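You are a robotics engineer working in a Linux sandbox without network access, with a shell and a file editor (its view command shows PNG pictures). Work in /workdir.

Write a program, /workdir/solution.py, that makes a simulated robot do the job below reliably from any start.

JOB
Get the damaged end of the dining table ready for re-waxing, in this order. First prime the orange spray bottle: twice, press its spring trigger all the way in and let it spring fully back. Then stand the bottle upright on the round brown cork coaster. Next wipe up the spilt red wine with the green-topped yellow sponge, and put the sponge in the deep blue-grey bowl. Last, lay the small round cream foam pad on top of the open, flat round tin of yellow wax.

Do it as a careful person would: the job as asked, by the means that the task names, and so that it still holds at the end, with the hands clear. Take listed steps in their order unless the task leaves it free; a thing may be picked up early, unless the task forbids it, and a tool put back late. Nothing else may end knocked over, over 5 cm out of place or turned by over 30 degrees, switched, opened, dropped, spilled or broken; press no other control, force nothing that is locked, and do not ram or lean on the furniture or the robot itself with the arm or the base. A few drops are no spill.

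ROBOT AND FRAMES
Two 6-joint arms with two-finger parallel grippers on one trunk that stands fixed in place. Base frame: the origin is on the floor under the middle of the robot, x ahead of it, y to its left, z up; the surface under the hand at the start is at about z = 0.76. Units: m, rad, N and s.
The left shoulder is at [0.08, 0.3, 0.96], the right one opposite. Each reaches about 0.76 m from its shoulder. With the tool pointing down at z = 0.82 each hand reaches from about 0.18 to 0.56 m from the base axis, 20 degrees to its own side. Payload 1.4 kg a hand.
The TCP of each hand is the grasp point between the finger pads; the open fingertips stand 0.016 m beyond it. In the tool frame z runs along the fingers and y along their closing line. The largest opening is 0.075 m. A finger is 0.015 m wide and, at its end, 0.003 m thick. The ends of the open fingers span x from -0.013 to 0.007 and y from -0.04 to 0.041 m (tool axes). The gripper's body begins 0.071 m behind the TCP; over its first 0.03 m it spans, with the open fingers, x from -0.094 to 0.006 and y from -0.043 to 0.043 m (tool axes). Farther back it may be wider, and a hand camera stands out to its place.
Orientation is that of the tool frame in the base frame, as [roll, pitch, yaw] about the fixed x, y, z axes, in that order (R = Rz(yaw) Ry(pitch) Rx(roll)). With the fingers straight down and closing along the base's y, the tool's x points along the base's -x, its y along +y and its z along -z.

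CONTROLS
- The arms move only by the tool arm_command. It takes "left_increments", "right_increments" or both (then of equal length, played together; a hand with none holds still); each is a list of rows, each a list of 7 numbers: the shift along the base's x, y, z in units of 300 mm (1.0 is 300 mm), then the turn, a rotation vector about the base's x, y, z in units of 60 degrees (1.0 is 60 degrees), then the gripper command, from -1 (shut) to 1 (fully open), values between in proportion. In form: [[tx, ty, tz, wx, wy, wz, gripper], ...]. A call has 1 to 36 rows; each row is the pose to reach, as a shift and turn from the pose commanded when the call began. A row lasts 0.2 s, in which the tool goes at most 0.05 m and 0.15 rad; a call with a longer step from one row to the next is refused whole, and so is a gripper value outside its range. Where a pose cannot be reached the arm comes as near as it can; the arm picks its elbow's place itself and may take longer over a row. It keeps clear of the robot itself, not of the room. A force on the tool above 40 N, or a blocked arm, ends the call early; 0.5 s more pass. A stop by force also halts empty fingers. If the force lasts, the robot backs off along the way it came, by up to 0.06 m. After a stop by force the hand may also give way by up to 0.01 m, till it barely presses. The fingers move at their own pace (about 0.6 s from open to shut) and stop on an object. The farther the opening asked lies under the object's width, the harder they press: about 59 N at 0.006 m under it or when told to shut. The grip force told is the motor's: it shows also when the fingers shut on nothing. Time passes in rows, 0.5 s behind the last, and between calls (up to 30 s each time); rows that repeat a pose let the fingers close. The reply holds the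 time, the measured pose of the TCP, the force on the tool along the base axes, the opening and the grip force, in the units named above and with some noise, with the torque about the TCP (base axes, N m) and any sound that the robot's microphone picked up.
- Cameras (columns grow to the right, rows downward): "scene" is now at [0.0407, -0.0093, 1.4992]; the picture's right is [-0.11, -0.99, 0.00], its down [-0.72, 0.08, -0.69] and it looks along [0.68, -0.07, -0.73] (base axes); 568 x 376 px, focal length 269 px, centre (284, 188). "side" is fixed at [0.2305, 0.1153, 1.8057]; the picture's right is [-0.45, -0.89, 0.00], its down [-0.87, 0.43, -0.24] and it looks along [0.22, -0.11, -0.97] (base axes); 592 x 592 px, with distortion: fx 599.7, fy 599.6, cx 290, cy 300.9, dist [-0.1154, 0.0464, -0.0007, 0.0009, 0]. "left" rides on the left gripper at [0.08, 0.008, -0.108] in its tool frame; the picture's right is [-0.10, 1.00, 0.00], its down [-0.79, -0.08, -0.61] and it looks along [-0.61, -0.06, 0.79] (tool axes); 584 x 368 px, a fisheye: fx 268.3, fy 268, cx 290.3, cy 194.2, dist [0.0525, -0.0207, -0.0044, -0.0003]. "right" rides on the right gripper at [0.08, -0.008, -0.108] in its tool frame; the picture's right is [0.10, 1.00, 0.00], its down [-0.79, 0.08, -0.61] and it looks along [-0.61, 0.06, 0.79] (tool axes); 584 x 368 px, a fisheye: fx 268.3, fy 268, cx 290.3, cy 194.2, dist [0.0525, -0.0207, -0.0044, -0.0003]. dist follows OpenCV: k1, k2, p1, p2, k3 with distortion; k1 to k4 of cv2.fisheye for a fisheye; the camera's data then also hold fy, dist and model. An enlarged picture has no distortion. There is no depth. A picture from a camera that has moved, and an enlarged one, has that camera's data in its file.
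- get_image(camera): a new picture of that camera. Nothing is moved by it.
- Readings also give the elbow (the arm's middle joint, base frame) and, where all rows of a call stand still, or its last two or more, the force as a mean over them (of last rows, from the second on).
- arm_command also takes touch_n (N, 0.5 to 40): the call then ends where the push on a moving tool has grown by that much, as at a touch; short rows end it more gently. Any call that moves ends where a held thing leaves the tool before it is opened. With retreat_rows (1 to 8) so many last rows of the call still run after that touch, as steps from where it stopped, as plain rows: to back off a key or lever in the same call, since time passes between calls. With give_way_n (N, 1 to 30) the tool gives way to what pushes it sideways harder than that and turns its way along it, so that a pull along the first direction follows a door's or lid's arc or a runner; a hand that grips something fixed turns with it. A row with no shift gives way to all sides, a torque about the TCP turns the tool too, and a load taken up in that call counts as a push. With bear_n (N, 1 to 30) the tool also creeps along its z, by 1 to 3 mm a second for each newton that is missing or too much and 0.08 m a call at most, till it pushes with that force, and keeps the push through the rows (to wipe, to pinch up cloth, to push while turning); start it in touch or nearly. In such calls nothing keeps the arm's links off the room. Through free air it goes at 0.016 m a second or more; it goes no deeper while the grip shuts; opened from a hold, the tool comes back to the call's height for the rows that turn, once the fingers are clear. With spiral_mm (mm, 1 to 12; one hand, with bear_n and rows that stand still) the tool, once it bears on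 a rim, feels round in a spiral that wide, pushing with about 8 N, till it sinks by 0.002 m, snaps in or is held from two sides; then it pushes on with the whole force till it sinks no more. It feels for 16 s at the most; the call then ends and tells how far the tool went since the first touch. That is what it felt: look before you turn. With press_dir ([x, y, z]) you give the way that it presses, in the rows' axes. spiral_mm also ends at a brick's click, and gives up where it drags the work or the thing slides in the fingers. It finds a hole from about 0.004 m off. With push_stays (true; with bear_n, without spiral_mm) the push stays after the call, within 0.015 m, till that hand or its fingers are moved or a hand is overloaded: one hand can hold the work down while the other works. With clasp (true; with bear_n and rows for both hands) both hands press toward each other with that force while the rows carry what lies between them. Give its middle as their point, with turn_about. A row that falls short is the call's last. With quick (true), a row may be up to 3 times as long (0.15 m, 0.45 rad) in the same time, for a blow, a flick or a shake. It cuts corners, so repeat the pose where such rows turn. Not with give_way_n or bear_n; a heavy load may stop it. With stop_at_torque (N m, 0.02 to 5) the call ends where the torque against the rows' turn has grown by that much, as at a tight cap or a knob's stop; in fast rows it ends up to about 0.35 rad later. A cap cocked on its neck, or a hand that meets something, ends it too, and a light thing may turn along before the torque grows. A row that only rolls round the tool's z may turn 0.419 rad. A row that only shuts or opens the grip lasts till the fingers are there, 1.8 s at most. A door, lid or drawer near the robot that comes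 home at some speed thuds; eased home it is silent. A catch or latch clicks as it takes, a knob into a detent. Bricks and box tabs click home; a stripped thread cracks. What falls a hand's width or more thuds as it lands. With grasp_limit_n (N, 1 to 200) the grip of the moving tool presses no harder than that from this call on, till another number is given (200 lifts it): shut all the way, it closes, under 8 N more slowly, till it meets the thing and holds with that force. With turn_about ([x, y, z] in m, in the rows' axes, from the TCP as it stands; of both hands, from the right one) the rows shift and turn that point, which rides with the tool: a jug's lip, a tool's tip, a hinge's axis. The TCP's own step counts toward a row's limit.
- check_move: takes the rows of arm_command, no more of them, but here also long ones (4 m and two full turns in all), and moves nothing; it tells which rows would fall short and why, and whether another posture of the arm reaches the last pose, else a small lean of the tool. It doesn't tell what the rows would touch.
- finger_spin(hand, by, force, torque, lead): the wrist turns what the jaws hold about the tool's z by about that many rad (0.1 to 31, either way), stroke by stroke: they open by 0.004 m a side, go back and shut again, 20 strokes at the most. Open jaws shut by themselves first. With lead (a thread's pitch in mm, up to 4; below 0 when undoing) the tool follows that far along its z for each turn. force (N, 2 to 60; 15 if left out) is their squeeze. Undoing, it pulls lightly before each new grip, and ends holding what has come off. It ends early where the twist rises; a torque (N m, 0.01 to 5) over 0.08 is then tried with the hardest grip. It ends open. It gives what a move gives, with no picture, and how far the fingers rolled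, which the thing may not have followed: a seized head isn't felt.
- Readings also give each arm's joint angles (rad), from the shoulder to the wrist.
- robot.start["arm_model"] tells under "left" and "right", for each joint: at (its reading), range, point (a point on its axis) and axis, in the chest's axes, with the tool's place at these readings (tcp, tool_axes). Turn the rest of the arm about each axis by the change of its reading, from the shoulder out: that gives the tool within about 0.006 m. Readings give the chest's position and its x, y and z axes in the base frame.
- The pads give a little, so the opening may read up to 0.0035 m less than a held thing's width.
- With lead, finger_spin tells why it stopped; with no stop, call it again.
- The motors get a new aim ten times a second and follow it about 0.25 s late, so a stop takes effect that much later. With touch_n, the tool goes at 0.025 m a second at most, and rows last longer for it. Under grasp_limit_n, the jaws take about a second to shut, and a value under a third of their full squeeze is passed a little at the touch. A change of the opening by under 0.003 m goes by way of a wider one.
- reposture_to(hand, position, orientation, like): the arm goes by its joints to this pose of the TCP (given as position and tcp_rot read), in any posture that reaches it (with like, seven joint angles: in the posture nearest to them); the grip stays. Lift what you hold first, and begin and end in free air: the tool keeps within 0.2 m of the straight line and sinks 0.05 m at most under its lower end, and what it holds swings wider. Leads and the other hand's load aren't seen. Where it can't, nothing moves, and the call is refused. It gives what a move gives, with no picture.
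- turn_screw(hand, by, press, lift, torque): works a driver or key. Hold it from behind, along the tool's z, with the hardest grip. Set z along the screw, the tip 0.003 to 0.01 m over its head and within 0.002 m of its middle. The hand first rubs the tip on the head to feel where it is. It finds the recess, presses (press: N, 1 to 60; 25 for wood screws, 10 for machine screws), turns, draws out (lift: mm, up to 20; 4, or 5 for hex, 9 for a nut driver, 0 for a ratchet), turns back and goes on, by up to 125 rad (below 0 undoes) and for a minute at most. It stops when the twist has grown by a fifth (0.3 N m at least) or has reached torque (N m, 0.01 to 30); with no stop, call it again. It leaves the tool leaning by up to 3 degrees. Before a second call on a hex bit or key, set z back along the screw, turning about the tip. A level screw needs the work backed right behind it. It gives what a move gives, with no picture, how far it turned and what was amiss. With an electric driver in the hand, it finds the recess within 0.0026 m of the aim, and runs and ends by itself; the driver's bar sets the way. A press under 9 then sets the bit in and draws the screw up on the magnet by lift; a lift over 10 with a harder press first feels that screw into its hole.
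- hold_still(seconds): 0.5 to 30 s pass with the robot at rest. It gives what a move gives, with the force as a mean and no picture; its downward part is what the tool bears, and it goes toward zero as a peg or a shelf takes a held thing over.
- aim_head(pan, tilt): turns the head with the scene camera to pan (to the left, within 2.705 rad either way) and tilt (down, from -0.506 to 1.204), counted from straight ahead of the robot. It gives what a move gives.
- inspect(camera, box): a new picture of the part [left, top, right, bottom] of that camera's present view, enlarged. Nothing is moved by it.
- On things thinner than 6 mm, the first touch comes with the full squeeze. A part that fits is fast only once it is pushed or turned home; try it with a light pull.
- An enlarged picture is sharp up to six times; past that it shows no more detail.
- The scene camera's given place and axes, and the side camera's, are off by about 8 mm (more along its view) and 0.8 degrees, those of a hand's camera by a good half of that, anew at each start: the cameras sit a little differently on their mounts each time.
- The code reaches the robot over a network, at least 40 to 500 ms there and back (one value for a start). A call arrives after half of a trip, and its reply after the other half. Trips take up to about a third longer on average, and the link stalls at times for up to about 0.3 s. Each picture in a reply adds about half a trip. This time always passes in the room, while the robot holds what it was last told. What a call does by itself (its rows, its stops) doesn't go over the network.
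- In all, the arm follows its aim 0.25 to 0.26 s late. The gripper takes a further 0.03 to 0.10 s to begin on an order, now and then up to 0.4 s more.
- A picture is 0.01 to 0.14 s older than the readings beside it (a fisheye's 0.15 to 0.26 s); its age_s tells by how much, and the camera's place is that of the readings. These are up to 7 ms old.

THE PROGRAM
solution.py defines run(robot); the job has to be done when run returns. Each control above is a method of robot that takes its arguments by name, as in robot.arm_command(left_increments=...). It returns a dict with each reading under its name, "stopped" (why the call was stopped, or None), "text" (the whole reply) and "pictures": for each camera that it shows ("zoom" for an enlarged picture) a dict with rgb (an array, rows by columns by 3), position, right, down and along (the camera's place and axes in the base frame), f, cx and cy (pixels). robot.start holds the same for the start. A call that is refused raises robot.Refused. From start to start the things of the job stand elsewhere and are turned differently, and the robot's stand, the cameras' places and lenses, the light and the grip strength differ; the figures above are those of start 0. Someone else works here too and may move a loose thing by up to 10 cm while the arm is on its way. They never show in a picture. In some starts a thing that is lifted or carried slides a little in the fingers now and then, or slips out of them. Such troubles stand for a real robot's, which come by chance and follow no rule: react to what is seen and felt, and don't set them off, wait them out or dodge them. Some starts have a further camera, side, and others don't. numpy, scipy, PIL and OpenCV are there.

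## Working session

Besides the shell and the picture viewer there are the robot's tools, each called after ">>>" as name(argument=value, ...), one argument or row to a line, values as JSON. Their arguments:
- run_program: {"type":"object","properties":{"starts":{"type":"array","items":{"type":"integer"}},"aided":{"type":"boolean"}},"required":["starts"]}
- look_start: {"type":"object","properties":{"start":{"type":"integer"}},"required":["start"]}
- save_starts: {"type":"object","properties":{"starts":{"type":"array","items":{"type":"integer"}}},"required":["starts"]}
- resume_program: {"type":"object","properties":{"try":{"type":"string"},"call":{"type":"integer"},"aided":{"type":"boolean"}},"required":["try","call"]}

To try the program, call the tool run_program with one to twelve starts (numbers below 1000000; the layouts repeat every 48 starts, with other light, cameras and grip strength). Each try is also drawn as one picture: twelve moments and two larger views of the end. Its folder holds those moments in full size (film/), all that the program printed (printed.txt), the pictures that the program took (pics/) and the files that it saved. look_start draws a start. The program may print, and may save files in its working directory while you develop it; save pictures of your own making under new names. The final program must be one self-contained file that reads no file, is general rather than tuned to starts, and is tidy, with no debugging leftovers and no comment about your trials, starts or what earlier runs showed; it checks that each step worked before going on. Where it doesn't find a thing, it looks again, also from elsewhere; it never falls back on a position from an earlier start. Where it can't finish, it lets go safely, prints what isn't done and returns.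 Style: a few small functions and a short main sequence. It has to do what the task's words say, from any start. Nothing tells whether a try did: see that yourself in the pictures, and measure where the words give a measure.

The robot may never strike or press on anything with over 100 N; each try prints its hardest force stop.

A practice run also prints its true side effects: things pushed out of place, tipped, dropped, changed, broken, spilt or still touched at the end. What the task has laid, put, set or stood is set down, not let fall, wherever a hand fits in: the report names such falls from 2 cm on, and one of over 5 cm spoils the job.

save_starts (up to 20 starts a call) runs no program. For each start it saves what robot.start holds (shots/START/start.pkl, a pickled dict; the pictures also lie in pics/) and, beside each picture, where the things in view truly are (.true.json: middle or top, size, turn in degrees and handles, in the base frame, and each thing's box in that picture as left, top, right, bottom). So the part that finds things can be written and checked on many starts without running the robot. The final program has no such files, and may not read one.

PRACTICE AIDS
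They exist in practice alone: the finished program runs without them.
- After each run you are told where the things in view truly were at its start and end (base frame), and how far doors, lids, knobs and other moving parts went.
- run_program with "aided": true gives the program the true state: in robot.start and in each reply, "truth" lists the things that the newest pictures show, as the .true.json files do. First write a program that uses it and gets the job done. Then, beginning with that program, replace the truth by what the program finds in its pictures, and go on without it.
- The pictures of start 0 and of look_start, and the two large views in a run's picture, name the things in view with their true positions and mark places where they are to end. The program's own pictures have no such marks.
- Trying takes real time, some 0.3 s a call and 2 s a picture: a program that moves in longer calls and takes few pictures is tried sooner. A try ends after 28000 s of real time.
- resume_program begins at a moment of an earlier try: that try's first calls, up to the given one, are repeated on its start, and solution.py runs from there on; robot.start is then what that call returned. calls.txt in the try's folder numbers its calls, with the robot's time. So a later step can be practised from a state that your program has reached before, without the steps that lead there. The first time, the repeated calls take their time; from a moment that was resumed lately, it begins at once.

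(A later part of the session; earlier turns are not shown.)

```bash
cd /workdir/dev; cat src/e_fit.py src/b0_shapes.py
```

```text
# ---------------------------------------------------------------- fitting a shape's outline to a picture

def outline(view, parts, place, count=260):
    """Points on the shape's silhouette (in its own frame), their outward normals in the picture, and their colours."""
    eye = carry(inverse(place), view.pose[:3, 3])
    sight = np.vstack([points for _, points in parts]).mean(0) - eye
    axes = Rotation.align_vectors([sight], [[0, 0, 1]])[0].as_matrix()
    flatten = lambda points: np.float32(1000 * (points - eye) @ axes[:, :2] / ((points - eye) @ axes[:, 2:]))
    loops = [points[cv2.convexHull(flatten(points), returnPoints=False)[:, 0]] for _, points in parts]
    hulls = [flatten(loop) for loop in loops]
    spacing = cv2.arcLength(cv2.convexHull(np.vstack(hulls)), True) / count
    screens = [hull for (colour, _), hull in zip(parts, hulls) if colour != "flank"]
    found = []
    for (colour, _), loop, hull in zip(parts, loops, hulls):
        loop = np.vstack([loop, loop[:1]])
        way = np.r_[0, np.cumsum(length(np.diff(flatten(loop), axis=0)))]
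        marks = np.arange(spacing / 2, way[-1] - spacing / 4, spacing)
        here, ahead = (np.stack([np.interp(m, way, c) for c in loop.T], 1) for m in (marks, marks + spacing / 4))
        found += [(p, a, colour) for p, a, spot in zip(here, ahead, flatten(here).tolist())
                  if colour and all(cv2.pointPolygonTest(other, spot, False) < 0 for other in screens if other is not hull)]
    points, ahead, colours = map(np.array, zip(*found))
    along = view.pixels(carry(place, ahead)) - view.pixels(carry(place, points))
    return points, along[:, ::-1] * (1, -1) / (length(along)[:, None] + 1e-9), colours


def edginess(view, spots, normals, colours, width):
    """How much each spot (outline point by trial) looks like the border of something of that colour."""
    normals = normals[:, None]
    step = length(sample(view.lab, spots - width * normals) - sample(view.lab, spots + width * normals))
    inside, outside = np.zeros((2,) + step.shape)
    for colour in set(colours):
        own, mask = colours == colour, view.mask(colour)
        inside[own], outside[own] = (sample(mask, (spots + side * (width + 1.5) * normals)[own]) for side in (-1, 1))
    return np.sqrt(step) * (0.25 + inside) * (1.6 - 0.7 * outside) / 2 * sample(view.open, spots)


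def slide(view, parts, place, reach):
    """Score and pose for the best shift of the shape across the line of sight, within reach."""
    points, normals, colours = outline(view, parts, place, 130)
    points = carry(place, points)
    across = Rotation.align_vectors([points.mean(0) - view.pose[:3, 3]], [[0, 0, 1]])[0].as_matrix()[:, :2]
    shifts = np.array(list(itertools.product(np.linspace(-reach, reach, 41), repeat=2))) @ across.T
    trials = view.pixels(points[:, None] + shifts)
    width = max(1.5, length(trials[:, 1] - trials[:, 0]).mean(), np.ptp(trials[:, 0], axis=0).max() / 90)
    score = np.minimum(edginess(view, trials, normals, colours, width), 5).sum(0)
    score *= (1 - 0.15 * (length(shifts) / reach) ** 2) / (sample(view.open, trials).sum(0) + 0.15 * len(points))
    return score.max(), pose(shifts[score.argmax()]) @ place


def refine(view, parts, slid, guess, spread):
    """Draw the outline onto the edges near it, keeping the pose near the guess by spread (xyz, angles)."""
    points = outline(view, parts, slid)[0]
    middle, spots = pose(carry(guess, points).mean(0)), view.pixels(carry(slid, points))
    placed = lambda x: middle @ nudge(x * spread) @ inverse(middle) @ guess
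    seen_at = lambda x: view.pixels(carry(placed(x), points))
    x = least_squares(lambda x: np.r_[(seen_at(x) - spots).ravel() / 20, x], np.zeros(6)).x
    grain = max(1, np.ptp(spots, axis=0).min() / 110)
    for span in np.array([8, 6, 4, 3, 3]) * grain:
        points, normals, colours = outline(view, parts, placed(x))
        offsets = np.linspace(-span, span, 31)
        trials = seen_at(x)[:, None] + offsets[:, None] * normals[:, None]
        edges = edginess(view, trials, normals, colours, 1.0) * (1 - 0.25 * (offsets / span) ** 2)
        spots = trials[np.arange(len(points)), edges.argmax(1)]
        seen = sample(view.open, trials).min(1) > 0.5
        weights = np.clip(edges.max(1) / 3, 0, 1) * seen
        gaps = lambda x: ((seen_at(x) - spots) * normals).sum(1) / grain
        weights = weights / np.hypot(1, 3 * gaps(x) * grain / span)
        x = least_squares(lambda x: np.r_[gaps(x) * weights / 3, x], x).x
    matched = seen & (abs(gaps(x)) < 1.5) & (edges.max(1) > 1.3)
    return placed(x), matched.sum() / (seen.sum() + 5), seen.mean()


def fit(view, parts, guesses, spread, reach):
    """The shape's pose near one of the guesses, the share of its seen outline that matches, and the share that is seen."""
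    trials = sorted(((*slide(view, parts, guess, reach), guess) for guess in guesses), key=lambda trial: -trial[0])
    return max((refine(view, parts, slid, guess, spread) for _, slid, guess in trials[:3]), key=lambda result: result[1])
# ---------------------------------------------------------------- the things: coloured convex parts, origin at the foot

def rings(*levels):
    """Points on level rings (z, radius) or ovals (z, half length, half width)."""
    a = np.arange(36) * np.pi / 18
    return np.vstack([np.c_[radii[0] * np.cos(a), radii[-1] * np.sin(a), 0 * a + z] for z, *radii in levels]) / 1000


def slab(half_width, *profile):
    return np.array([(x, y, z) for x, z in profile for y in (-half_width, half_width)]) / 1000


FINGER_FACE = [("any", [(0, 16), (1.3, 16), (2, 14.5), (6.2, -12), (0.5, -14)]),
               ("any", [(0.5, -10), (6.2, -12), (22, -50), (2.5, -50)]), ("", [(0, -48), (26, -48), (26, -61), (0, -61)])]


def fingers(gap):
    """The faces that the fingers turn to the hand's camera."""
    return [(colour, np.array([(6.5, side * (500 * gap + y), z) for y, z in face]) / 1000)
            for colour, face in FINGER_FACE for side in (1, -1)]


def hand_bodies(gap):
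    """Convex bodies that cover the fingers and their rail."""
    finger = np.array([(x, 500 * gap + y, z) for z, far, thick in ((17, -6, 3), (-54, -66, 24), (-66, -80, 24))
                       for x in (7, far) for y in (-0.5, thick)]) / 1000
    return finger, finger * (1, -1, 1), slab(max(45, 500 * gap + 24), (7, -59), (7, -100), (-94, -59), (-94, -100))


CORNERS = np.array([(x, y, 0) for x in (-1, 1) for y in (-1, 1)])
COLLAR = np.array([0, 0, 0.175])
TRIGGER = [("orange", slab(6, (31, 201), (39, 201), (46, 178), (38.5, 176))),
           ("orange", slab(6, (38.5, 179), (46, 179), (44.5, 158), (39, 158)))]
SHAPES = {
    "bottle": [("orange", rings((0, 38, 23), (4, 41, 26), (78, 41, 26), (92, 36.5, 24), (136, 14, 14))),
               ("orange", rings((130, 13.3), (165, 13.3))), ("orange", rings((162, 16), (180, 16))),
               ("orange", slab(8, (42, 207), (57, 207), (57, 222), (42, 222))),
               ("white", slab(12, (43, 205), (43, 225), (-24, 220), (-32, 215), (-38, 196), (-17, 191), (12, 194))),
               ("white", slab(12, (-38, 197), (-40, 183), (-33, 180), (-15, 193)))] + TRIGGER,
    "sponge": [("green", np.vstack([rings((24, 7), (30, 7), (32, 5)) + c * (0.04, 0.025, 0) for c in CORNERS]))],
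    "tin": [("wax", rings((22, 44.3)))],
    "coaster": [("cork", rings((6, 50.3)))],
    "pad": [("cream", rings((21, 32.7), (24, 28.7))), ("flank", rings((0, 28.7), (3, 32.6), (21.5, 32.4)))],
    "bowl": [("grey", rings((0, 36), (12, 50), (25, 62), (40, 71), (60, 75.5), (85, 80)))],
}
LOAD_BALLS = {"bottle": np.array([(x, 0, z, 27) for x in (-15, 15) for z in (20, 65)] + [(0, 0, 120, 25), (30, 0, 200, 27), (-15, 0, 200, 27)]) / 1000,
              "sponge": np.array([(x, y, 16, 17) for x in (-31, 0, 31) for y in (-16, 16)]) / 1000,
              "pad": np.c_[rings((12, 21))[::6], [0.013] * 6]}
HELD_WIDTH = {"bottle": (0.018, 0.033), "sponge": (0.02, 0.068), "pad": (0.02, 0.068)}
WEIGHTS = {"bottle": 4.2, "sponge": 0.2, "pad": 0.1}
HOMES = {"bottle": ("coaster", 0.006), "sponge": ("bowl", 0.021), "pad": ("tin", 0.021)}
BLOBS = {"bottle": ("orange", 0.08, 0.042), "sponge": ("green", 0.03, 0.036), "tin": ("wax", 0.021, 0.043),
         "coaster": ("cork", 0.006, 0.05), "pad": ("cream", 0.022, 0.03), "bowl": ("grey", 0.07, 0.078),
         "spill": ("not wood", 0, 0.028)}
SYMMETRY = {"bottle": 1, "sponge": 2, "pad": 24}
SPECKLED = {"coaster": True, "tin": False, "pad": False}
GLARE = (0.7, (0, 0, 248), (180, 90, 255))
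COLOURS = {"orange": [(1, (10, 185, 45), (26, 255, 255)), (0.5, (6, 120, 25), (28, 255, 255))],
           "green": [(1, (33, 35, 25), (90, 255, 255)), (0.6, (25, 20, 12), (95, 255, 255))],
           "sponge": [(1, (17, 110, 60), (35, 255, 255)), (1, (35, 60, 25), (85, 255, 255))],
           "wax": [(1, (16, 45, 140), (36, 215, 255)), (0.6, (15, 45, 50), (36, 245, 255)), GLARE],
           "cork": [(1, (11, 45, 110), (32, 185, 255)), (0.5, (9, 30, 70), (32, 205, 255)), GLARE],
           "grey": [(1, (0, 0, 45), (180, 50, 245)), (1, (85, 15, 45), (135, 150, 255)), (0.75, (0, 0, 45), (180, 90, 255)),
                    (0.6, (10, 0, 30), (40, 140, 245))],
           "cream": [(1, (0, 0, 170), (180, 80, 255)), (0.8, (11, 0, 110), (180, 150, 255)), (0.5, (0, 0, 110), (180, 150, 255))],
           "white": [(1, (0, 0, 90), (180, 105, 255))], "flank": [(1, (0, 0, 0), (180, 150, 255))],
           "not wood": [(1, (14, 0, 0), (160, 255, 255))], "any": [(1, (0, 0, 0), (180, 255, 255))]}
```

```bash
cd /workdir/dev; cat src/c_view.py src/g_scene.py
```

```text
# ---------------------------------------------------------------- pictures

BALL = Rotation.create_group("I").apply([0, 0, 1])


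class View:
    """A picture, brightened by gain if it is dark, and its camera; mount is the measured correction of the camera's given pose."""

    def __init__(self, picture, mount=np.eye(4), gain=None):
        self.gain = gain or max(1, 215 / max(np.percentile(picture["rgb"].max(-1), 99.7), 30))
        self.rgb = cv2.convertScaleAbs(picture["rgb"], alpha=self.gain)
        self.given = pose(picture["position"], np.stack([picture[k] for k in ("right", "down", "along")], 1))
        self.pose = self.given @ mount
        self.focal = np.array([picture["f"], picture.get("fy", picture["f"])])
        self.centre = np.array([picture["cx"], picture["cy"]]) - 0.5
        self.fisheye = np.r_[picture["dist"][::-1], 1] if picture.get("model") == "fisheye" else None
        smooth = cv2.GaussianBlur(self.rgb, (0, 0), 0.8)
        self.hsv, self.lab = cv2.cvtColor(smooth, cv2.COLOR_RGB2HSV), cv2.cvtColor(np.float32(smooth / 255), cv2.COLOR_RGB2Lab)
        self.open = np.pad(np.ones(np.subtract(self.rgb.shape[:2], 8), np.float32), 4)

    def pixels(self, points):
        local = (np.asarray(points) - self.pose[:3, 3]) @ self.pose[:3, :3]
        if self.fisheye is None:
            return self.centre + self.focal * local[..., :2] / np.maximum(local[..., 2:], 0.01)
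        off = length(local[..., :2])[..., None] + 1e-9
        angle = np.minimum(np.arctan2(off, local[..., 2:]), 1.5)
        return self.centre + self.focal * local[..., :2] / off * angle * np.polyval(self.fisheye, angle ** 2)

    def rays(self, pixels):
        """Directions, in the camera's axes, of pixels of an undistorted picture."""
        flat = (np.asarray(pixels) - self.centre) / self.focal
        return np.concatenate([flat, np.ones_like(flat[..., :1])], -1)

    def colours(self, points):
        return sample(self.rgb, self.pixels(points))

    def mask(self, colour):
        """For each pixel, the weight of the colour's best range (hue, saturation, value) that it lies in."""
        return np.float32(np.max([weight / 255 * cv2.inRange(self.hsv, low, high) for weight, low, high in COLOURS[colour]], 0))

    def hide(self, points, margin=2):
        """Mark what lies behind a convex body as unseen."""
        if carry(inverse(self.pose), points)[:, 2].max() > 0:
            hull = cv2.convexHull(np.int32(np.clip(self.pixels(points), -2e4, 2e4)))
            cv2.fillConvexPoly(self.open, hull, 0)
            cv2.polylines(self.open, [hull], True, 0, 2 * margin)

    def hide_balls(self, balls):
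        for ball in balls[carry(inverse(self.pose), balls[:, :3])[:, 2] > balls[:, 3]]:
            self.hide(ball[:3] + ball[3] * BALL)


def skin(balls):
    return (balls[:, None, :3] + balls[:, None, 3:] * BALL).reshape(-1, 3)


def sample(image, pixels):
    return cv2.remap(image, pixels.astype(np.float32), None, cv2.INTER_LINEAR)


def on_level(camera, rays, z=TABLE):
    rays = rays @ camera[:3, :3].T
    return camera[:3, 3] + rays * (z - camera[2, 3]) / rays[..., 2:]


def level_grid(middle, half, step, z=TABLE):
    """Points of a level square, laid out as a picture from above with the robot at its lower edge."""
    steps = np.arange(half, -half, -step)
    return np.stack(np.broadcast_arrays(middle[0] + steps[:, None], middle[1] + steps, z), -1)




# ---------------------------------------------------------------- looking

HEAD = (0.04, 0, 1.5)
OVERLOOK = [-0.35, 1.55, 1.45, 0, 0]
PLATE = CORNERS * (0.12, 0.42, 0) + (0.04, 0, 0.893)


class Scene:
    """The robot, what it has seen of the table, and how far the job has got."""

    def __init__(self, robot):
        self.robot = robot
        self.arms = [Arm(robot, "left"), Arm(robot, "right")]
        self.middle = carry(turn("z", robot.start["head pan, tilt"][0]), [0.6, 0, TABLE])
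        self.mount = np.eye(4)
        self.table, self.places, self.clutter, self.spill = None, {}, np.zeros((0, 3)), np.zeros((0, 3))
        self.presses = self.wipes = self.failures = 0

    def view(self, camera, box=None, gain=None):
        """A new picture, with the robot's own body marked as unseen."""
        mount = next((arm.mount for arm in self.arms if arm.side == camera), self.mount)
        reply = self.robot.inspect(camera=camera, box=box) if box else self.robot.get_image(camera=camera)
        view = View(reply["pictures"]["zoom" if box else camera], mount, gain)
        view.camera = camera
        if camera == "scene":
            view.hide(PLATE)
        for arm in self.arms:
            for body in hand_bodies(arm.gap):
                view.hide(carry(arm.tool, body), 3)
            if arm.side != camera:
                view.hide_balls(arm.balls(arm.q)[0] + [0, 0, 0, 0.006])
            if arm.held:
                view.hide(skin(arm.load(arm.q)[0] + [0, 0, 0, 0.005]))
        return view

    def look_toward(self, point, aside=0.0, tilt=None):
        x, y, z = np.subtract(point, (-0.045, 0, 1.5))
        tilt = tilt or min(np.arctan2(-z, np.hypot(x, y) - 0.08), 1.2)
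        self.robot.aim_head(pan=float(np.clip(np.arctan2(y, x) + aside, -2.7, 2.7)), tilt=float(tilt))
        return self.view("scene")

    def close_up(self, wide, point, radius):
        pixels, size = wide.pixels(point + radius * BALL), np.array(wide.rgb.shape[1::-1])
        view = self.view(wide.camera, np.r_[np.clip(pixels.min(0), 0, size - 30), np.clip(pixels.max(0), 30, size)].tolist(), wide.gain)
        view.pose = wide.pose @ inverse(wide.given) @ view.given
        return view

    def hide_things(self, view, name):
        """Mark what other things may hide of the named one."""
        screens = set(self.places) - {name, HOMES.get(name, [None])[0], *(arm.held for arm in self.arms)}
        for other in () if name == "bottle" else screens:
            for _, points in SHAPES[other]:
                view.hide(carry(self.places[other], points), 1 + int(view.focal[0] / 250))
        return view

    def on_table(self, point, margin=-0.12):
        """The outline is that of the part seen, so the table may go on beyond it."""
        return cv2.pointPolygonTest(self.table, point[:2].tolist(), True) > margin

    def level(self, name, point):
        """The height of what a thing seen at this point stands on."""
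        support, height = HOMES.get(name, (None, 0))
        return TABLE + height * (support in self.places and length(point[:2] - self.places[support][:2, 3]) < 0.066)

    def keep(self, name, place):
        """Note where a thing is; its own relief no longer counts as clutter."""
        self.places[name] = place
        own = np.vstack([points for _, points in SHAPES[name]])
        off = self.clutter - place[:3, 3]
        self.clutter = self.clutter[(length(off[:, :2]) > length(own[:, :2]).max() + 0.025) | (off[:, 2] > own[:, 2].max() + 0.04)]
        return place


def calibrate_hand(scene, arm):
    """Correct the hand camera's given pose by where it sees the fingers."""
    for swing in (0, 0.5, -0.5):
        arm.play(frames(arm.base, REST + [0, 0, 0, 0, swing, 0])[3][[0, 0, 0]])
        view = View(scene.robot.get_image(camera=arm.side)["pictures"][arm.side])
        guesses = pose(np.outer(np.linspace(-0.02, 0.02, 9), view.pose[:3, 2])) @ arm.tool
        seen, match, _ = fit(view, fingers(arm.gap), guesses, [0.008] * 3 + [0.012] * 3, 0.018)
        dbg("fingers", arm.side, (inverse(arm.tool) @ seen)[:3, 3], match)
        if match > 0.6:
            arm.mount = inverse(view.pose) @ arm.tool @ inverse(seen) @ view.pose
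            return


def survey(scene):
    """Raise the arms out of sight, calibrate the cameras and map the table."""
    for arm in scene.arms:
        arm.jaws(0.025, 10)
        arm.line(shift(z=max(0, TABLE + 0.29 - arm.aim[2, 3])) @ arm.aim)
        arm.play(frames(arm.base, joint_path([arm.q, REST]))[3])
        arm.jaws(OPEN)
        calibrate_hand(scene, arm)
    wide = scene.look_toward(scene.middle)
    likely = [point for name in SHAPES for point in spot(wide, name, scene.middle, 0.7)[:1]]
    scene.middle = np.r_[np.median(likely + [scene.middle], 0)[:2], TABLE]
    views = [scene.look_toward(scene.middle, aside, tilt)
             for aside, tilt in ((0.8, 0.85), (0.45, 0.6), (0.3, 1.2), (-0.3, 1.2), (-0.45, 0.6), (-0.8, 0.85))]
    scene.mount = calibrate_head(views, scene.middle)
    for view in views:
        view.pose = view.given @ scene.mount
    scene.table, scene.clutter = measure_relief(views, 1.15 * scene.middle)
    keep("relief", scene.clutter)
    keep("table", scene.table)
    keep("mounts", [scene.mount] + [arm.mount for arm in scene.arms])
    wide = scene.look_toward(scene.middle)
    for name in SHAPES:
        search(scene, wide, name, scene.middle, 0.7)
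    search_spill(scene, wide)


def examine(scene, wide, name, point):
    """Enlarge a likely place of a wide picture. Returns the thing's pose there and how sure it is that this is the thing."""
    _, height, radius = BLOBS[name]
    view = scene.hide_things(scene.close_up(wide, point, 0.16 if name == "bottle" else radius + 0.06), name)
    level, headings = scene.level(name, point), 24 // SYMMETRY.get(name, 24)
    rise, slant = (0.012, 0.1) if name != "bottle" and level > TABLE else (0.002, 0.005 if wide.camera == "scene" else 0.05)
    guesses = shift(*point[:2], level) @ turn("z", np.arange(headings) * np.pi / 12)
    place, match, share = fit(view, SHAPES[name], guesses, [0.03, 0.03, rise, slant, slant, 0.4 if headings > 1 else 0.001], 0.04)
    dbg("search", name, point, place[:3, 3], match, share, speckled(view, carry(place, [0, 0, height]), radius))
    away = length((place - scene.places[name])[:2, 3]) if name in scene.places else np.inf
    if away > 0.012:
        match *= min(1, share / (0.35 if away < 0.15 or name == "coaster" else 0.65))
        if name in SPECKLED and speckled(view, carry(place, [0, 0, height]), radius) != SPECKLED[name]:
            match *= 0.55
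    return upright(place, np.zeros(3)), match + 0.1 * (headings > 1)


def search(scene, wide, name, middle, half, least=0.52):
    """Look for the thing where it was last and at the likely places of a wide picture; tells whether it was found."""
    last = [carry(scene.places[name], [0, 0, BLOBS[name][1]])] if name in scene.places else []
    found, best = None, least
    for point in filter(scene.on_table, last + spot(scene.hide_things(wide, name), name, middle, half)):
        place, match = examine(scene, wide, name, point)
        if match > best:
            found, best = place, match
        if best > 0.72:
            break
    if found is not None:
        scene.keep(name, found)
    return found is not None


def search_spill(scene, wide):
    """Enlarge the likely places of a wide picture and take the one most like a puddle of wine; tells whether one is."""
    screened = cKDTree(on_level(pose(wide.pose[:3, 3]), scene.clutter - wide.pose[:3, 3]))
    points = spot(scene.hide_things(wide, "spill"), "spill", scene.middle, 0.5)
    best = least = 0.3
    margin = 0.03 - 0.02 * scene.failures
    for point in [point for point in points if scene.on_table(point, margin) and screened.query(point)[0] > 0.02][:4]:
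        view = scene.hide_things(scene.close_up(wide, point, 0.13), "spill")
        wine = wine_in(view, point)
        wine = wine[length(wine - point) < 0.06]
        score = puddle_score(view, wine) if len(wine) > 800 else 0
        dbg("spill", point, len(wine), score)
        keep("spill", (point, view.pose, view.open))
        if score > best:
            best, scene.spill = score, wine
        if best > 0.55:
            break
    return best > least


def hand_view(scene, arm, name, middle):
    """A picture from the hand, with the error of the hand's readings taken out by where it sees some other thing."""
    view = scene.view(arm.side)
    for other in sorted(set(scene.places) - {name, arm.held}, key=lambda other: length(scene.places[other][:3, 3] - middle)):
        place, centre = scene.places[other], [0, 0, BLOBS[other][1]]
        seen, match, share = fit(view, SHAPES[other], [place], [0.05] * 6, 0.07)
        dbg("anchor", other, carry(seen, centre) - carry(place, centre), match, share)
        if match * share > 0.6:
            sights = [[carry(each, centre) - view.pose[:3, 3]] for each in (place, seen)]
            view.pose[:3, :3] = Rotation.align_vectors(*sights)[0].as_matrix() @ view.pose[:3, :3]
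            break
    return view


def find(scene, name):
    """Where the thing is now. If it is not seen at once, look again: with the head turned, then from each hand."""
    middle = scene.places[name][:3, 3] if name in scene.places else scene.middle
    shows = lambda wide, half: search_spill(scene, wide) if name == "spill" else search(scene, wide, name, middle, half)
    found = any(shows(scene.look_toward(middle, aside), half) for aside, half in ((0, 0.35), (0.5, 0.7), (-0.5, 0.7)))
    for arm in sorted(scene.arms, key=lambda arm: not arm.held):
        if not found and arm.held:
            found = shows(hand_view(scene, arm, name, middle), 0.35)
        elif not found:
            travel(scene, arm, np.r_[np.arctan2(*(middle - arm.base)[1::-1]), OVERLOOK])
            found = shows(hand_view(scene, arm, name, middle), 0.5)
            park(scene, arm)
    if not found:
        raise Trouble(f"the {name} was not found")
    return scene.places.get(name)


def displacement(scene, name):
    """How far from its noted place the head, looking past the arm, sees the thing; NaN unless it shows clearly."""
    trial, before = copy.copy(scene), scene.places[name][:3, 3]
    trial.places = dict(scene.places)
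    shows = search(trial, scene.look_toward(before), name, before, 0.2, 0.65)
    away = length(trial.places[name][:3, 3] - before)
    dbg("moved", name, trial.places[name][:3, 3] - before)
    return away if shows and away < 0.13 else np.nan


def track(scene, arm, name, place, point, reach=0.04):
    """The thing's pose as the hand's camera sees it, or None. The hand may be turned, as seen about one of the thing's points."""
    arm.play([arm.aim])
    view, tall = scene.view(arm.side), name == "bottle"
    about = pose(carry(place, point), view.pose[:3, :3])
    errors = reach * np.array(list(itertools.product((0, -3, 3), (0, -2.5, 2.5, -5, 5))) if tall else [(0, 0)])
    guesses = [about @ nudge([0, 0, 0, pitch, 0, roll]) @ inverse(about) @ place for pitch, roll in errors]
    spread = [0.015, 0.015, 0.012 if tall else 0.007, 0.06, 0.06, 0.06 if name in ("bottle", "sponge") else 0.001]
    seen, match, share = fit(view, SHAPES[name], guesses, spread, reach if tall else min(reach, 0.025))
    dbg("track", name, carry(seen, point) - carry(place, point), np.degrees(between(place, seen)[1]).round(), match, share)
    keep("track", (name, arm.side, place, seen, view.open))
    return seen if match > max((0.44 if tall else 0.51) - 0.04 * scene.failures, 0.3) else None


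def upright(place, point):
    return pose(carry(place, point)) @ turn("z", np.arctan2(place[1, 0], place[0, 0])) @ pose(-point)
```

```bash
cd /workdir/dev; cat src/i_handle.py src/j_steps.py
```

```text
# ---------------------------------------------------------------- handling

DETOUR = 2.5
LIFT = {"bottle": 0.038, "sponge": 0.018, "pad": 0.018}
HOVER = {"bottle": 0.034, "sponge": 0.115, "pad": 0.025}
SQUEEZE = {"bottle": 200, "sponge": 10, "pad": 5}


def reach_for(scene, name, grips, goals=(), may_move=True):
    """Bring an open hand round a thing. Where no hand could do the work from there, the thing is first set down elsewhere."""
    costs = lambda places, *work: np.array([grip_costs(scene, arm, name, places, *work) for arm in scene.arms])
    place = find(scene, name)
    direct = costs(place[None], grips, goals)[:, 0]
    dbg("direct", direct.min(1))
    if may_move and direct.min() > DETOUR:
        places = free_places(scene, scene.arms[0], name)
        tools, squared, cost = GRIPS[name]
        moving = (costs(place[None], (tools, None, cost / 3), ()) + costs(places, (squared, None, 0), ())).min((0, 2))
        move, spin = between(place, places)
        total = moving + costs(places, grips, goals).min((0, 2)) + 2 * length(move) + 0.2 * length(spin) * (name != "pad")
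        dbg("relay", total.min(), places[total.argmin()][:3, 3])
        if total.min() + DETOUR < direct.min():
            goal = options((same, 0) for same in alike(name, places[total.argmin()]))
            arm = pick_up(scene, name, [goal], may_move=False)
            set_down(scene, arm, bring(scene, arm, goal, LIFT[name]))
            return reach_for(scene, name, grips, goals, may_move=False)
    if direct.min() == np.inf:
        raise Trouble(f"no hand reaches the {name} and where it must go")
    good = np.argsort(direct, axis=None)[:np.sum(direct < direct.min() + 0.6)]
    which, k = np.unravel_index(good[scene.failures % len(good)], direct.shape)
    arm, grip = scene.arms[which], grips[0][k]
    dbg("grip", name, arm.side, k, joints(arm.base, place @ grip))
    travel(scene, arm, joints(arm.base, place @ grip @ STAND_OFF[name])[0])
    if length(between(arm.tool, arm.aim)[0]) > 0.03:
        raise Trouble(f"the {arm.side} hand is held up on its way")
    if scene.failures < 3 and displacement(scene, name) > 0.015 + 0.01 * scene.failures:
        raise Trouble(f"the {name} has been moved")
    close_in(scene, arm, name, grip, grips is PINCHES)
    arm.grip, arm.bias = grips[1][k], pose(between(place @ grip, scene.places[name] @ grip)[0])
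    return arm


def close_in(scene, arm, name, grip, square):
    """Take the open fingers round the thing, guided by the hand's camera; with square, also level with it as it is seen.

    The hand is turned from where it is read, so shifts are made along the thing's axes as the head saw them."""
    place = known = scene.places[name]
    for back, within, reach in [(STAND_OFF[name], 0.006, 0.04)] + [(NEAR, 0.002, 0.012)] * 2:
        arm.settle(place @ grip @ back, within)
        seen = track(scene, arm, name, place, grip[:3, 3], reach)
        if seen is None:
            raise Trouble(f"the {name} is no longer where it was seen")
        place = seen if square else upright(seen, grip[:3, 3])
        if back is NEAR and length((inverse(place @ grip) @ arm.tool)[:2, 3]) < 0.007:
            break
    move = known[:3, :3] @ place[:3, :3].T @ between(arm.tool, place @ grip)[0]
    goal = pose(arm.tool[:3, 3] + move, (place @ grip)[:3, :3])
    scene.places[name] = pose(between(known @ grip, goal)[0]) @ known
    if length(between(known @ grip, goal)[0]) > 0.03 + 0.01 * (scene.failures + (name == "bottle")):
        raise Trouble(f"the {name} has been moved")
    if name != "bottle":
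        arm.settle(goal @ BRINK, 0.0015, 0.008, 2)
    arm.settle(goal, 0.002 if name == "bottle" else 0.004, 0.008)


def holder(scene, name):
    return next((arm for arm in scene.arms if arm.held == name), None)


def pick_up(scene, name, goals, may_move=True):
    """Grip and lift the thing, and learn from the arm's sag how heavily it bears."""
    arm = reach_for(scene, name, GRIPS[name], goals, may_move)
    arm.jaws(0, SQUEEZE[name])
    arm.held, arm.weight, lifted = name, WEIGHTS[name], shift(z=LIFT[name]) @ arm.tool
    if not arm.holds():
        raise Trouble(f"the fingers did not close on the {name}")
    peek(scene, arm)
    aim = arm.bearing(lifted)[0]
    arm.line(aim, 0.01)
    arm.settle(lifted, 0.008, 0.01)
    arm.weight *= np.clip(((arm.aim - arm.tool)[2, 3] - 0.014) / (aim - lifted)[2, 3], 1, 1.4)
    return arm


def bring(scene, arm, goal, hover):
    """Carry the held thing to just over the best of the goal's poses; returns the tool's pose for that one."""
    tree, tools = obstacles(scene, arm, ["coaster"] + ["tin"] * (arm.held == "pad")), goal[0] @ arm.grip
    costs = awkwardness(tree, arm, tools, arm.weight) + 0.5 * awkwardness(tree, arm, arm.nearest(shift(z=hover) @ tools))
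    costs += goal[1] + 0.3 * length(between(arm.tool, tools)[1])
    tool = tools[costs.argmin()]
    dbg("bring", costs.min(), joints(arm.base, tool), arm.bias[:3, 3])
    if costs.min() == np.inf:
        raise Trouble(f"the {arm.held} cannot be brought to its place with this grip")
    travel(scene, arm, arm.posture(shift(z=hover) @ tool)[0])
    return arm.bias @ tool


def step_aside(scene, arm, point):
    """Carry the held thing out of the head's line of sight to the point."""
    over = np.r_[point[:2], (arm.tool @ inverse(arm.grip))[2, 3]]
    poses = np.concatenate([resting(over + offset, 12)[0] for offset in rings((10, 130), (10, 200), (100, 200))[::3]])
    sight = cKDTree(np.linspace(point, HEAD, 80))
    hiding = np.maximum(0.06 - clearance(sight, arm, arm.posture(poses @ arm.grip)), 0)
    bring(scene, arm, (poses, 200 * hiding + 5 * length(poses[:, :3, 3] - over)), 0)


def set_down(scene, arm, tool):
    """Lower the held thing until the arm no longer bears it, let go and withdraw."""
    arm.settle(shift(z=0.012) @ tool, 0.004, 0.01, 2 if arm.held == "sponge" else 4)
    peek(scene, arm)
    if arm.held == "bottle":
        arm.play(straight([arm.aim, arm.bearing(tool)[0], tool], 0.006))
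    else:
        arm.line(shift(z=max(0.003 + tool[2, 3] - arm.tool[2, 3], -0.013)) @ arm.aim, 0.005)
    withdraw(scene, arm)


def withdraw(scene, arm):
    """Open the hand, draw it up or back, whichever is freer, and raise the arm."""
    name, arm.held, low = arm.held, None, arm.aim
    if name:
        scene.places[name] = inverse(arm.bias) @ arm.tool @ inverse(arm.grip)
    arm.jaws(OPEN)
    exits = arm.nearest(shift(z=np.array([0.055, 0.032, 0])) @ arm.tool @ shift(z=np.array([0, -0.032, -0.062])))
    apart = clearance(obstacles(scene, arm), arm, joints(arm.base, exits))
    arm.line(exits[np.minimum(apart, 0.022).argmax()], 0.012)
    if name == "sponge":
        shed(arm, low, arm.aim)
    park(scene, arm)


def shed(arm, low, high):
    """A sponge can wedge between open fingers and rise with them: feel for it, and if it is there, set it down again."""
    for _ in range(3):
        arm.jaws(0.008, 8)
        wedged = arm.gap > 0.014
        dbg("wedged", wedged, arm.gap)
        if wedged:
            arm.line(shift(z=0.012) @ low, 0.01)
        arm.jaws(OPEN)
        if not wedged:
            break
        arm.line(shift(z=0.03) @ high, 0.012)


def let_go(scene):
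    """Set down whatever is still held on the nearest bare spot, and raise the arms."""
    for arm in scene.arms:
        with contextlib.suppress(Trouble):
            if arm.holds():
                places = alike(arm.held, free_places(scene, arm, arm.held))
                set_down(scene, arm, bring(scene, arm, (places, 10 * length(between(arm.tool, places)[0])), LIFT[arm.held]))
        for _ in range(3):
            with contextlib.suppress(Trouble):
                if length(arm.q - REST) > 0.6:
                    withdraw(scene, arm)


# ---------------------------------------------------------------- the job

def prime_bottle(scene):
    """Pinch trigger and collar together twice, then slip the fingers out the way they came."""
    if scene.presses < 2:
        arm = reach_for(scene, "bottle", PINCHES)
        while scene.presses < 2 and press(scene, arm):
            scene.presses += 1
        straddle(scene, arm, 0)
        arm.line(pose(-0.07 * (scene.places["bottle"] @ arm.grip)[:3, 2]) @ arm.aim, 0.008)
        park(scene, arm)
    if scene.presses < 2:
        raise Trouble("the trigger did not go all the way in")


def straddle(scene, arm, rise):
    """Centre the open fingers, at rise above the grip's height, about trigger and collar, which may have slid on the table."""
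    expected = pose((scene.places["bottle"] @ arm.grip)[:3, 3], arm.tool[:3, :3]) @ inverse(arm.grip)
    seen = track(scene, arm, "bottle", expected, COLLAR, 0.015)
    if seen is not None:
        off, sight = carry(seen, COLLAR) - [carry(expected, COLLAR), carry(arm.tool, EYE)]
        scene.places["bottle"] = pose(np.clip(off - sight * off[2] / sight[2], -0.008, 0.008)) @ scene.places["bottle"]
        dbg("straddle", off @ expected[:3, :3], (off - sight * off[2] / sight[2]) @ expected[:3, :3])
    arm.settle(pose((scene.places["bottle"] @ arm.grip)[:3, 3] + (0, 0, rise), arm.tool[:3, :3]), 0.002, 0.005, 4)


def press(scene, arm):
    """Squeeze and open fully; tells whether the pump clicked at the end of its stroke."""
    straddle(scene, arm, 0.0045)
    arm.heard = ""
    arm.jaws(0, 26)
    pressed = "click" in arm.heard
    dbg("press", arm.gap, pressed)
    peek(scene, arm)
    arm.jaws(OPEN)
    return pressed


def home(scene, name):
    """The poses in which the thing may end on its support, and their costs."""
    support, height = HOMES[name]
    place = scene.places[support] if support in scene.places else find(scene, support)
    poses, costs = resting(np.r_[place[:2, 3], TABLE + height], slack=name == "pad")
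    return poses, costs + ([hindrance(scene, place) for place in poses] if name == "bottle" else 0)


def hindrance(scene, place):
    """How awkward it is to reach the pad, the tin and the spill with the bottle standing so."""
    trial = copy.copy(scene)
    trial.places, trial.clutter = {"bottle": place}, scene.clutter[:0]
    spots = [shift(z=0.021 * (name == "tin")) @ scene.places[name] for name in ("pad", "tin") if name in scene.places]
    tools, _, cost = GRIPS["pad"]
    return sum(min(15, *((awkwardness(obstacles(trial, arm), arm, spot @ tools) + cost).min() for arm in scene.arms)) for spot in spots)


def in_bowl(scene):
    """Whether the sponge's colours show inside the bowl, however it lies there."""
    bowl = find(scene, "bowl")[:3, 3]
    view = scene.hide_things(scene.close_up(scene.look_toward(bowl), bowl, 0.13), "sponge")
    dbg("in bowl", sample(view.mask("sponge") * view.open, view.pixels(level_grid(bowl, 0.04, 0.002, TABLE + 0.06))).mean())
    return sample(view.mask("sponge") * view.open, view.pixels(level_grid(bowl, 0.04, 0.002, TABLE + 0.06))).mean() > 0.15


def at_home(scene, name, within):
    if name == "sponge" and in_bowl(scene):
        return True
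    off = length((find(scene, name) - find(scene, HOMES[name][0]))[:2, 3])
    dbg("at home", name, off)
    return off < within + 0.004 * max(scene.failures - 1, 0)


def put_home(scene, name, within):
    """Set the thing down on or in its support, unless it is there already."""
    if not holder(scene, name) and at_home(scene, name, within):
        return
    arm = holder(scene, name) or pick_up(scene, name, [home(scene, name)])
    set_down(scene, arm, hover_home(scene, arm))
    if not at_home(scene, name, within):
        raise Trouble(f"the {name} did not come to rest in the middle of the {HOMES[name][0]}")


def sight_support(scene, arm, support, top):
    """By how much the support's top is seen off the place where the hand expects it, or None if it is not seen there."""
    away, expected = displacement(scene, support), arm.bias @ scene.places[support]
    if support == "coaster":
        return np.zeros(3) if away < 0.015 else None
    seen = None if away > 0.015 else track(scene, arm, support, expected, top)
    return None if seen is None else carry(seen, top) - carry(expected, top)


def hover_home(scene, arm):
    """Hold the thing over its support, following that if it has been moved; returns the tool's pose for setting it down."""
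    support = HOMES[arm.held][0]
    for last_try in (False, False, True):
        tool = bring(scene, arm, home(scene, arm.held), HOVER[arm.held])
        off = np.zeros(3) if last_try else sight_support(scene, arm, support, np.array([0, 0, BLOBS[support][1]]))
        if off is not None:
            break
        step_aside(scene, arm, scene.places[support][:3, 3])
        find(scene, support)
    x, y, _ = off + between(tool @ inverse(arm.grip), arm.bias @ scene.places[support])[0]
    tool = shift(x, y, np.clip(off[2] / 2, -0.005, 0.004)) @ tool
    arm.settle(shift(z=HOVER[arm.held]) @ tool, 0.008)
    return tool


def scrub(scene, arm, wine, depth):
    """Press the sponge on the table and draw it to and fro over the wine, keeping off the things around."""
    middle = (wine.min(0) + wine.max(0)) / 2
    tool = bring(scene, arm, resting(middle), LIFT["sponge"])
    axes = (tool @ inverse(arm.grip))[:3, :3]
    half = np.maximum(abs((wine - middle) @ axes).max(0), 0.03) + 0.005
    zigzag = [pose(axes @ (half * (x, y * (-1) ** lane, 0))) for lane, x in enumerate(np.linspace(-1, 1, 5)) for y in (-1, 1)]
    grid = level_grid((0, 0), 0.1, 0.005, 0).reshape(-1, 3)
    q = joints(arm.base, pose(grid) @ inverse(arm.bias) @ tool)
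    room = np.minimum(clearance(obstacles(scene, arm), arm, within_limits(q)), joint_room(q))
    free = grid[room >= min(0.012, room.max())]
    way = free[cKDTree(free).query(straight([pose(), *zigzag, pose()], 0.015)[:, :3, 3])[1]]
    dbg("scrub", middle, half, way.min(0), way.max(0))
    arm.play(straight([arm.aim, *(pose(way - (0, 0, depth)) @ tool)], 0.02))
    peek(scene, arm)
    arm.line(shift(z=0.03 + depth) @ arm.aim)


def wine_left(scene):
    """The wine that shows at the wiped place; where much of that place is hidden, the hidden part counts too."""
    middle = scene.spill.mean(0)
    view = scene.hide_things(scene.close_up(scene.look_toward(middle), middle, 0.13), "spill")
    wine, hidden = wine_in(view, middle), sample(view.open, view.pixels(scene.spill[None]))[0] < 0.5
    dbg("wine left", len(wine), hidden.mean())
    return np.vstack([wine[cKDTree(scene.spill).query(wine)[0] < 0.02], scene.spill[hidden & (hidden.mean() > 0.2)]])


def wipe_spill(scene):
    """Scrub, each time a little harder, until no more than a few drops show."""
    wine = wine_left(scene) if scene.wipes else scene.spill
    while len(wine) > min(20 * scene.wipes ** 1.5, 150):
        if scene.wipes == 6:
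            raise Trouble("some wine is left")
        arm = holder(scene, "sponge") or pick_up(scene, "sponge", [resting(wine.mean(0)), home(scene, "sponge")])
        scrub(scene, arm, wine, min(0.008 + 0.003 * scene.wipes, 0.017))
        scene.wipes += 1
        step_aside(scene, arm, scene.spill.mean(0))
        wine = wine_left(scene)


STEPS = {
    "look the table over": survey,
    "prime the bottle": prime_bottle,
    "stand the bottle on the coaster": lambda scene: put_home(scene, "bottle", 0.015),
    "find the spill": lambda scene: find(scene, "spill"),
    "wipe up the wine": wipe_spill,
    "put the sponge in the bowl": lambda scene: put_home(scene, "sponge", 0.04),
    "lay the pad on the tin": lambda scene: put_home(scene, "pad", 0.02),
    "leave the bottle standing on the coaster": lambda scene: put_home(scene, "bottle", 0.022),
}


def achieve(scene, step):
    for scene.failures in range(6):
        try:
            STEPS[step](scene)
            return True
        except (Trouble, scene.robot.Refused) as trouble:
            print(f"Trying to {step}: {trouble}")
            dbg("TROUBLE", trouble)
            let_go(scene)
    return False


def run(robot):
    scene = Scene(robot)
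    left = list(itertools.dropwhile(lambda step: achieve(scene, step), STEPS))
    print("Not done: " + "; ".join(left) if left else "The job is done.")
```

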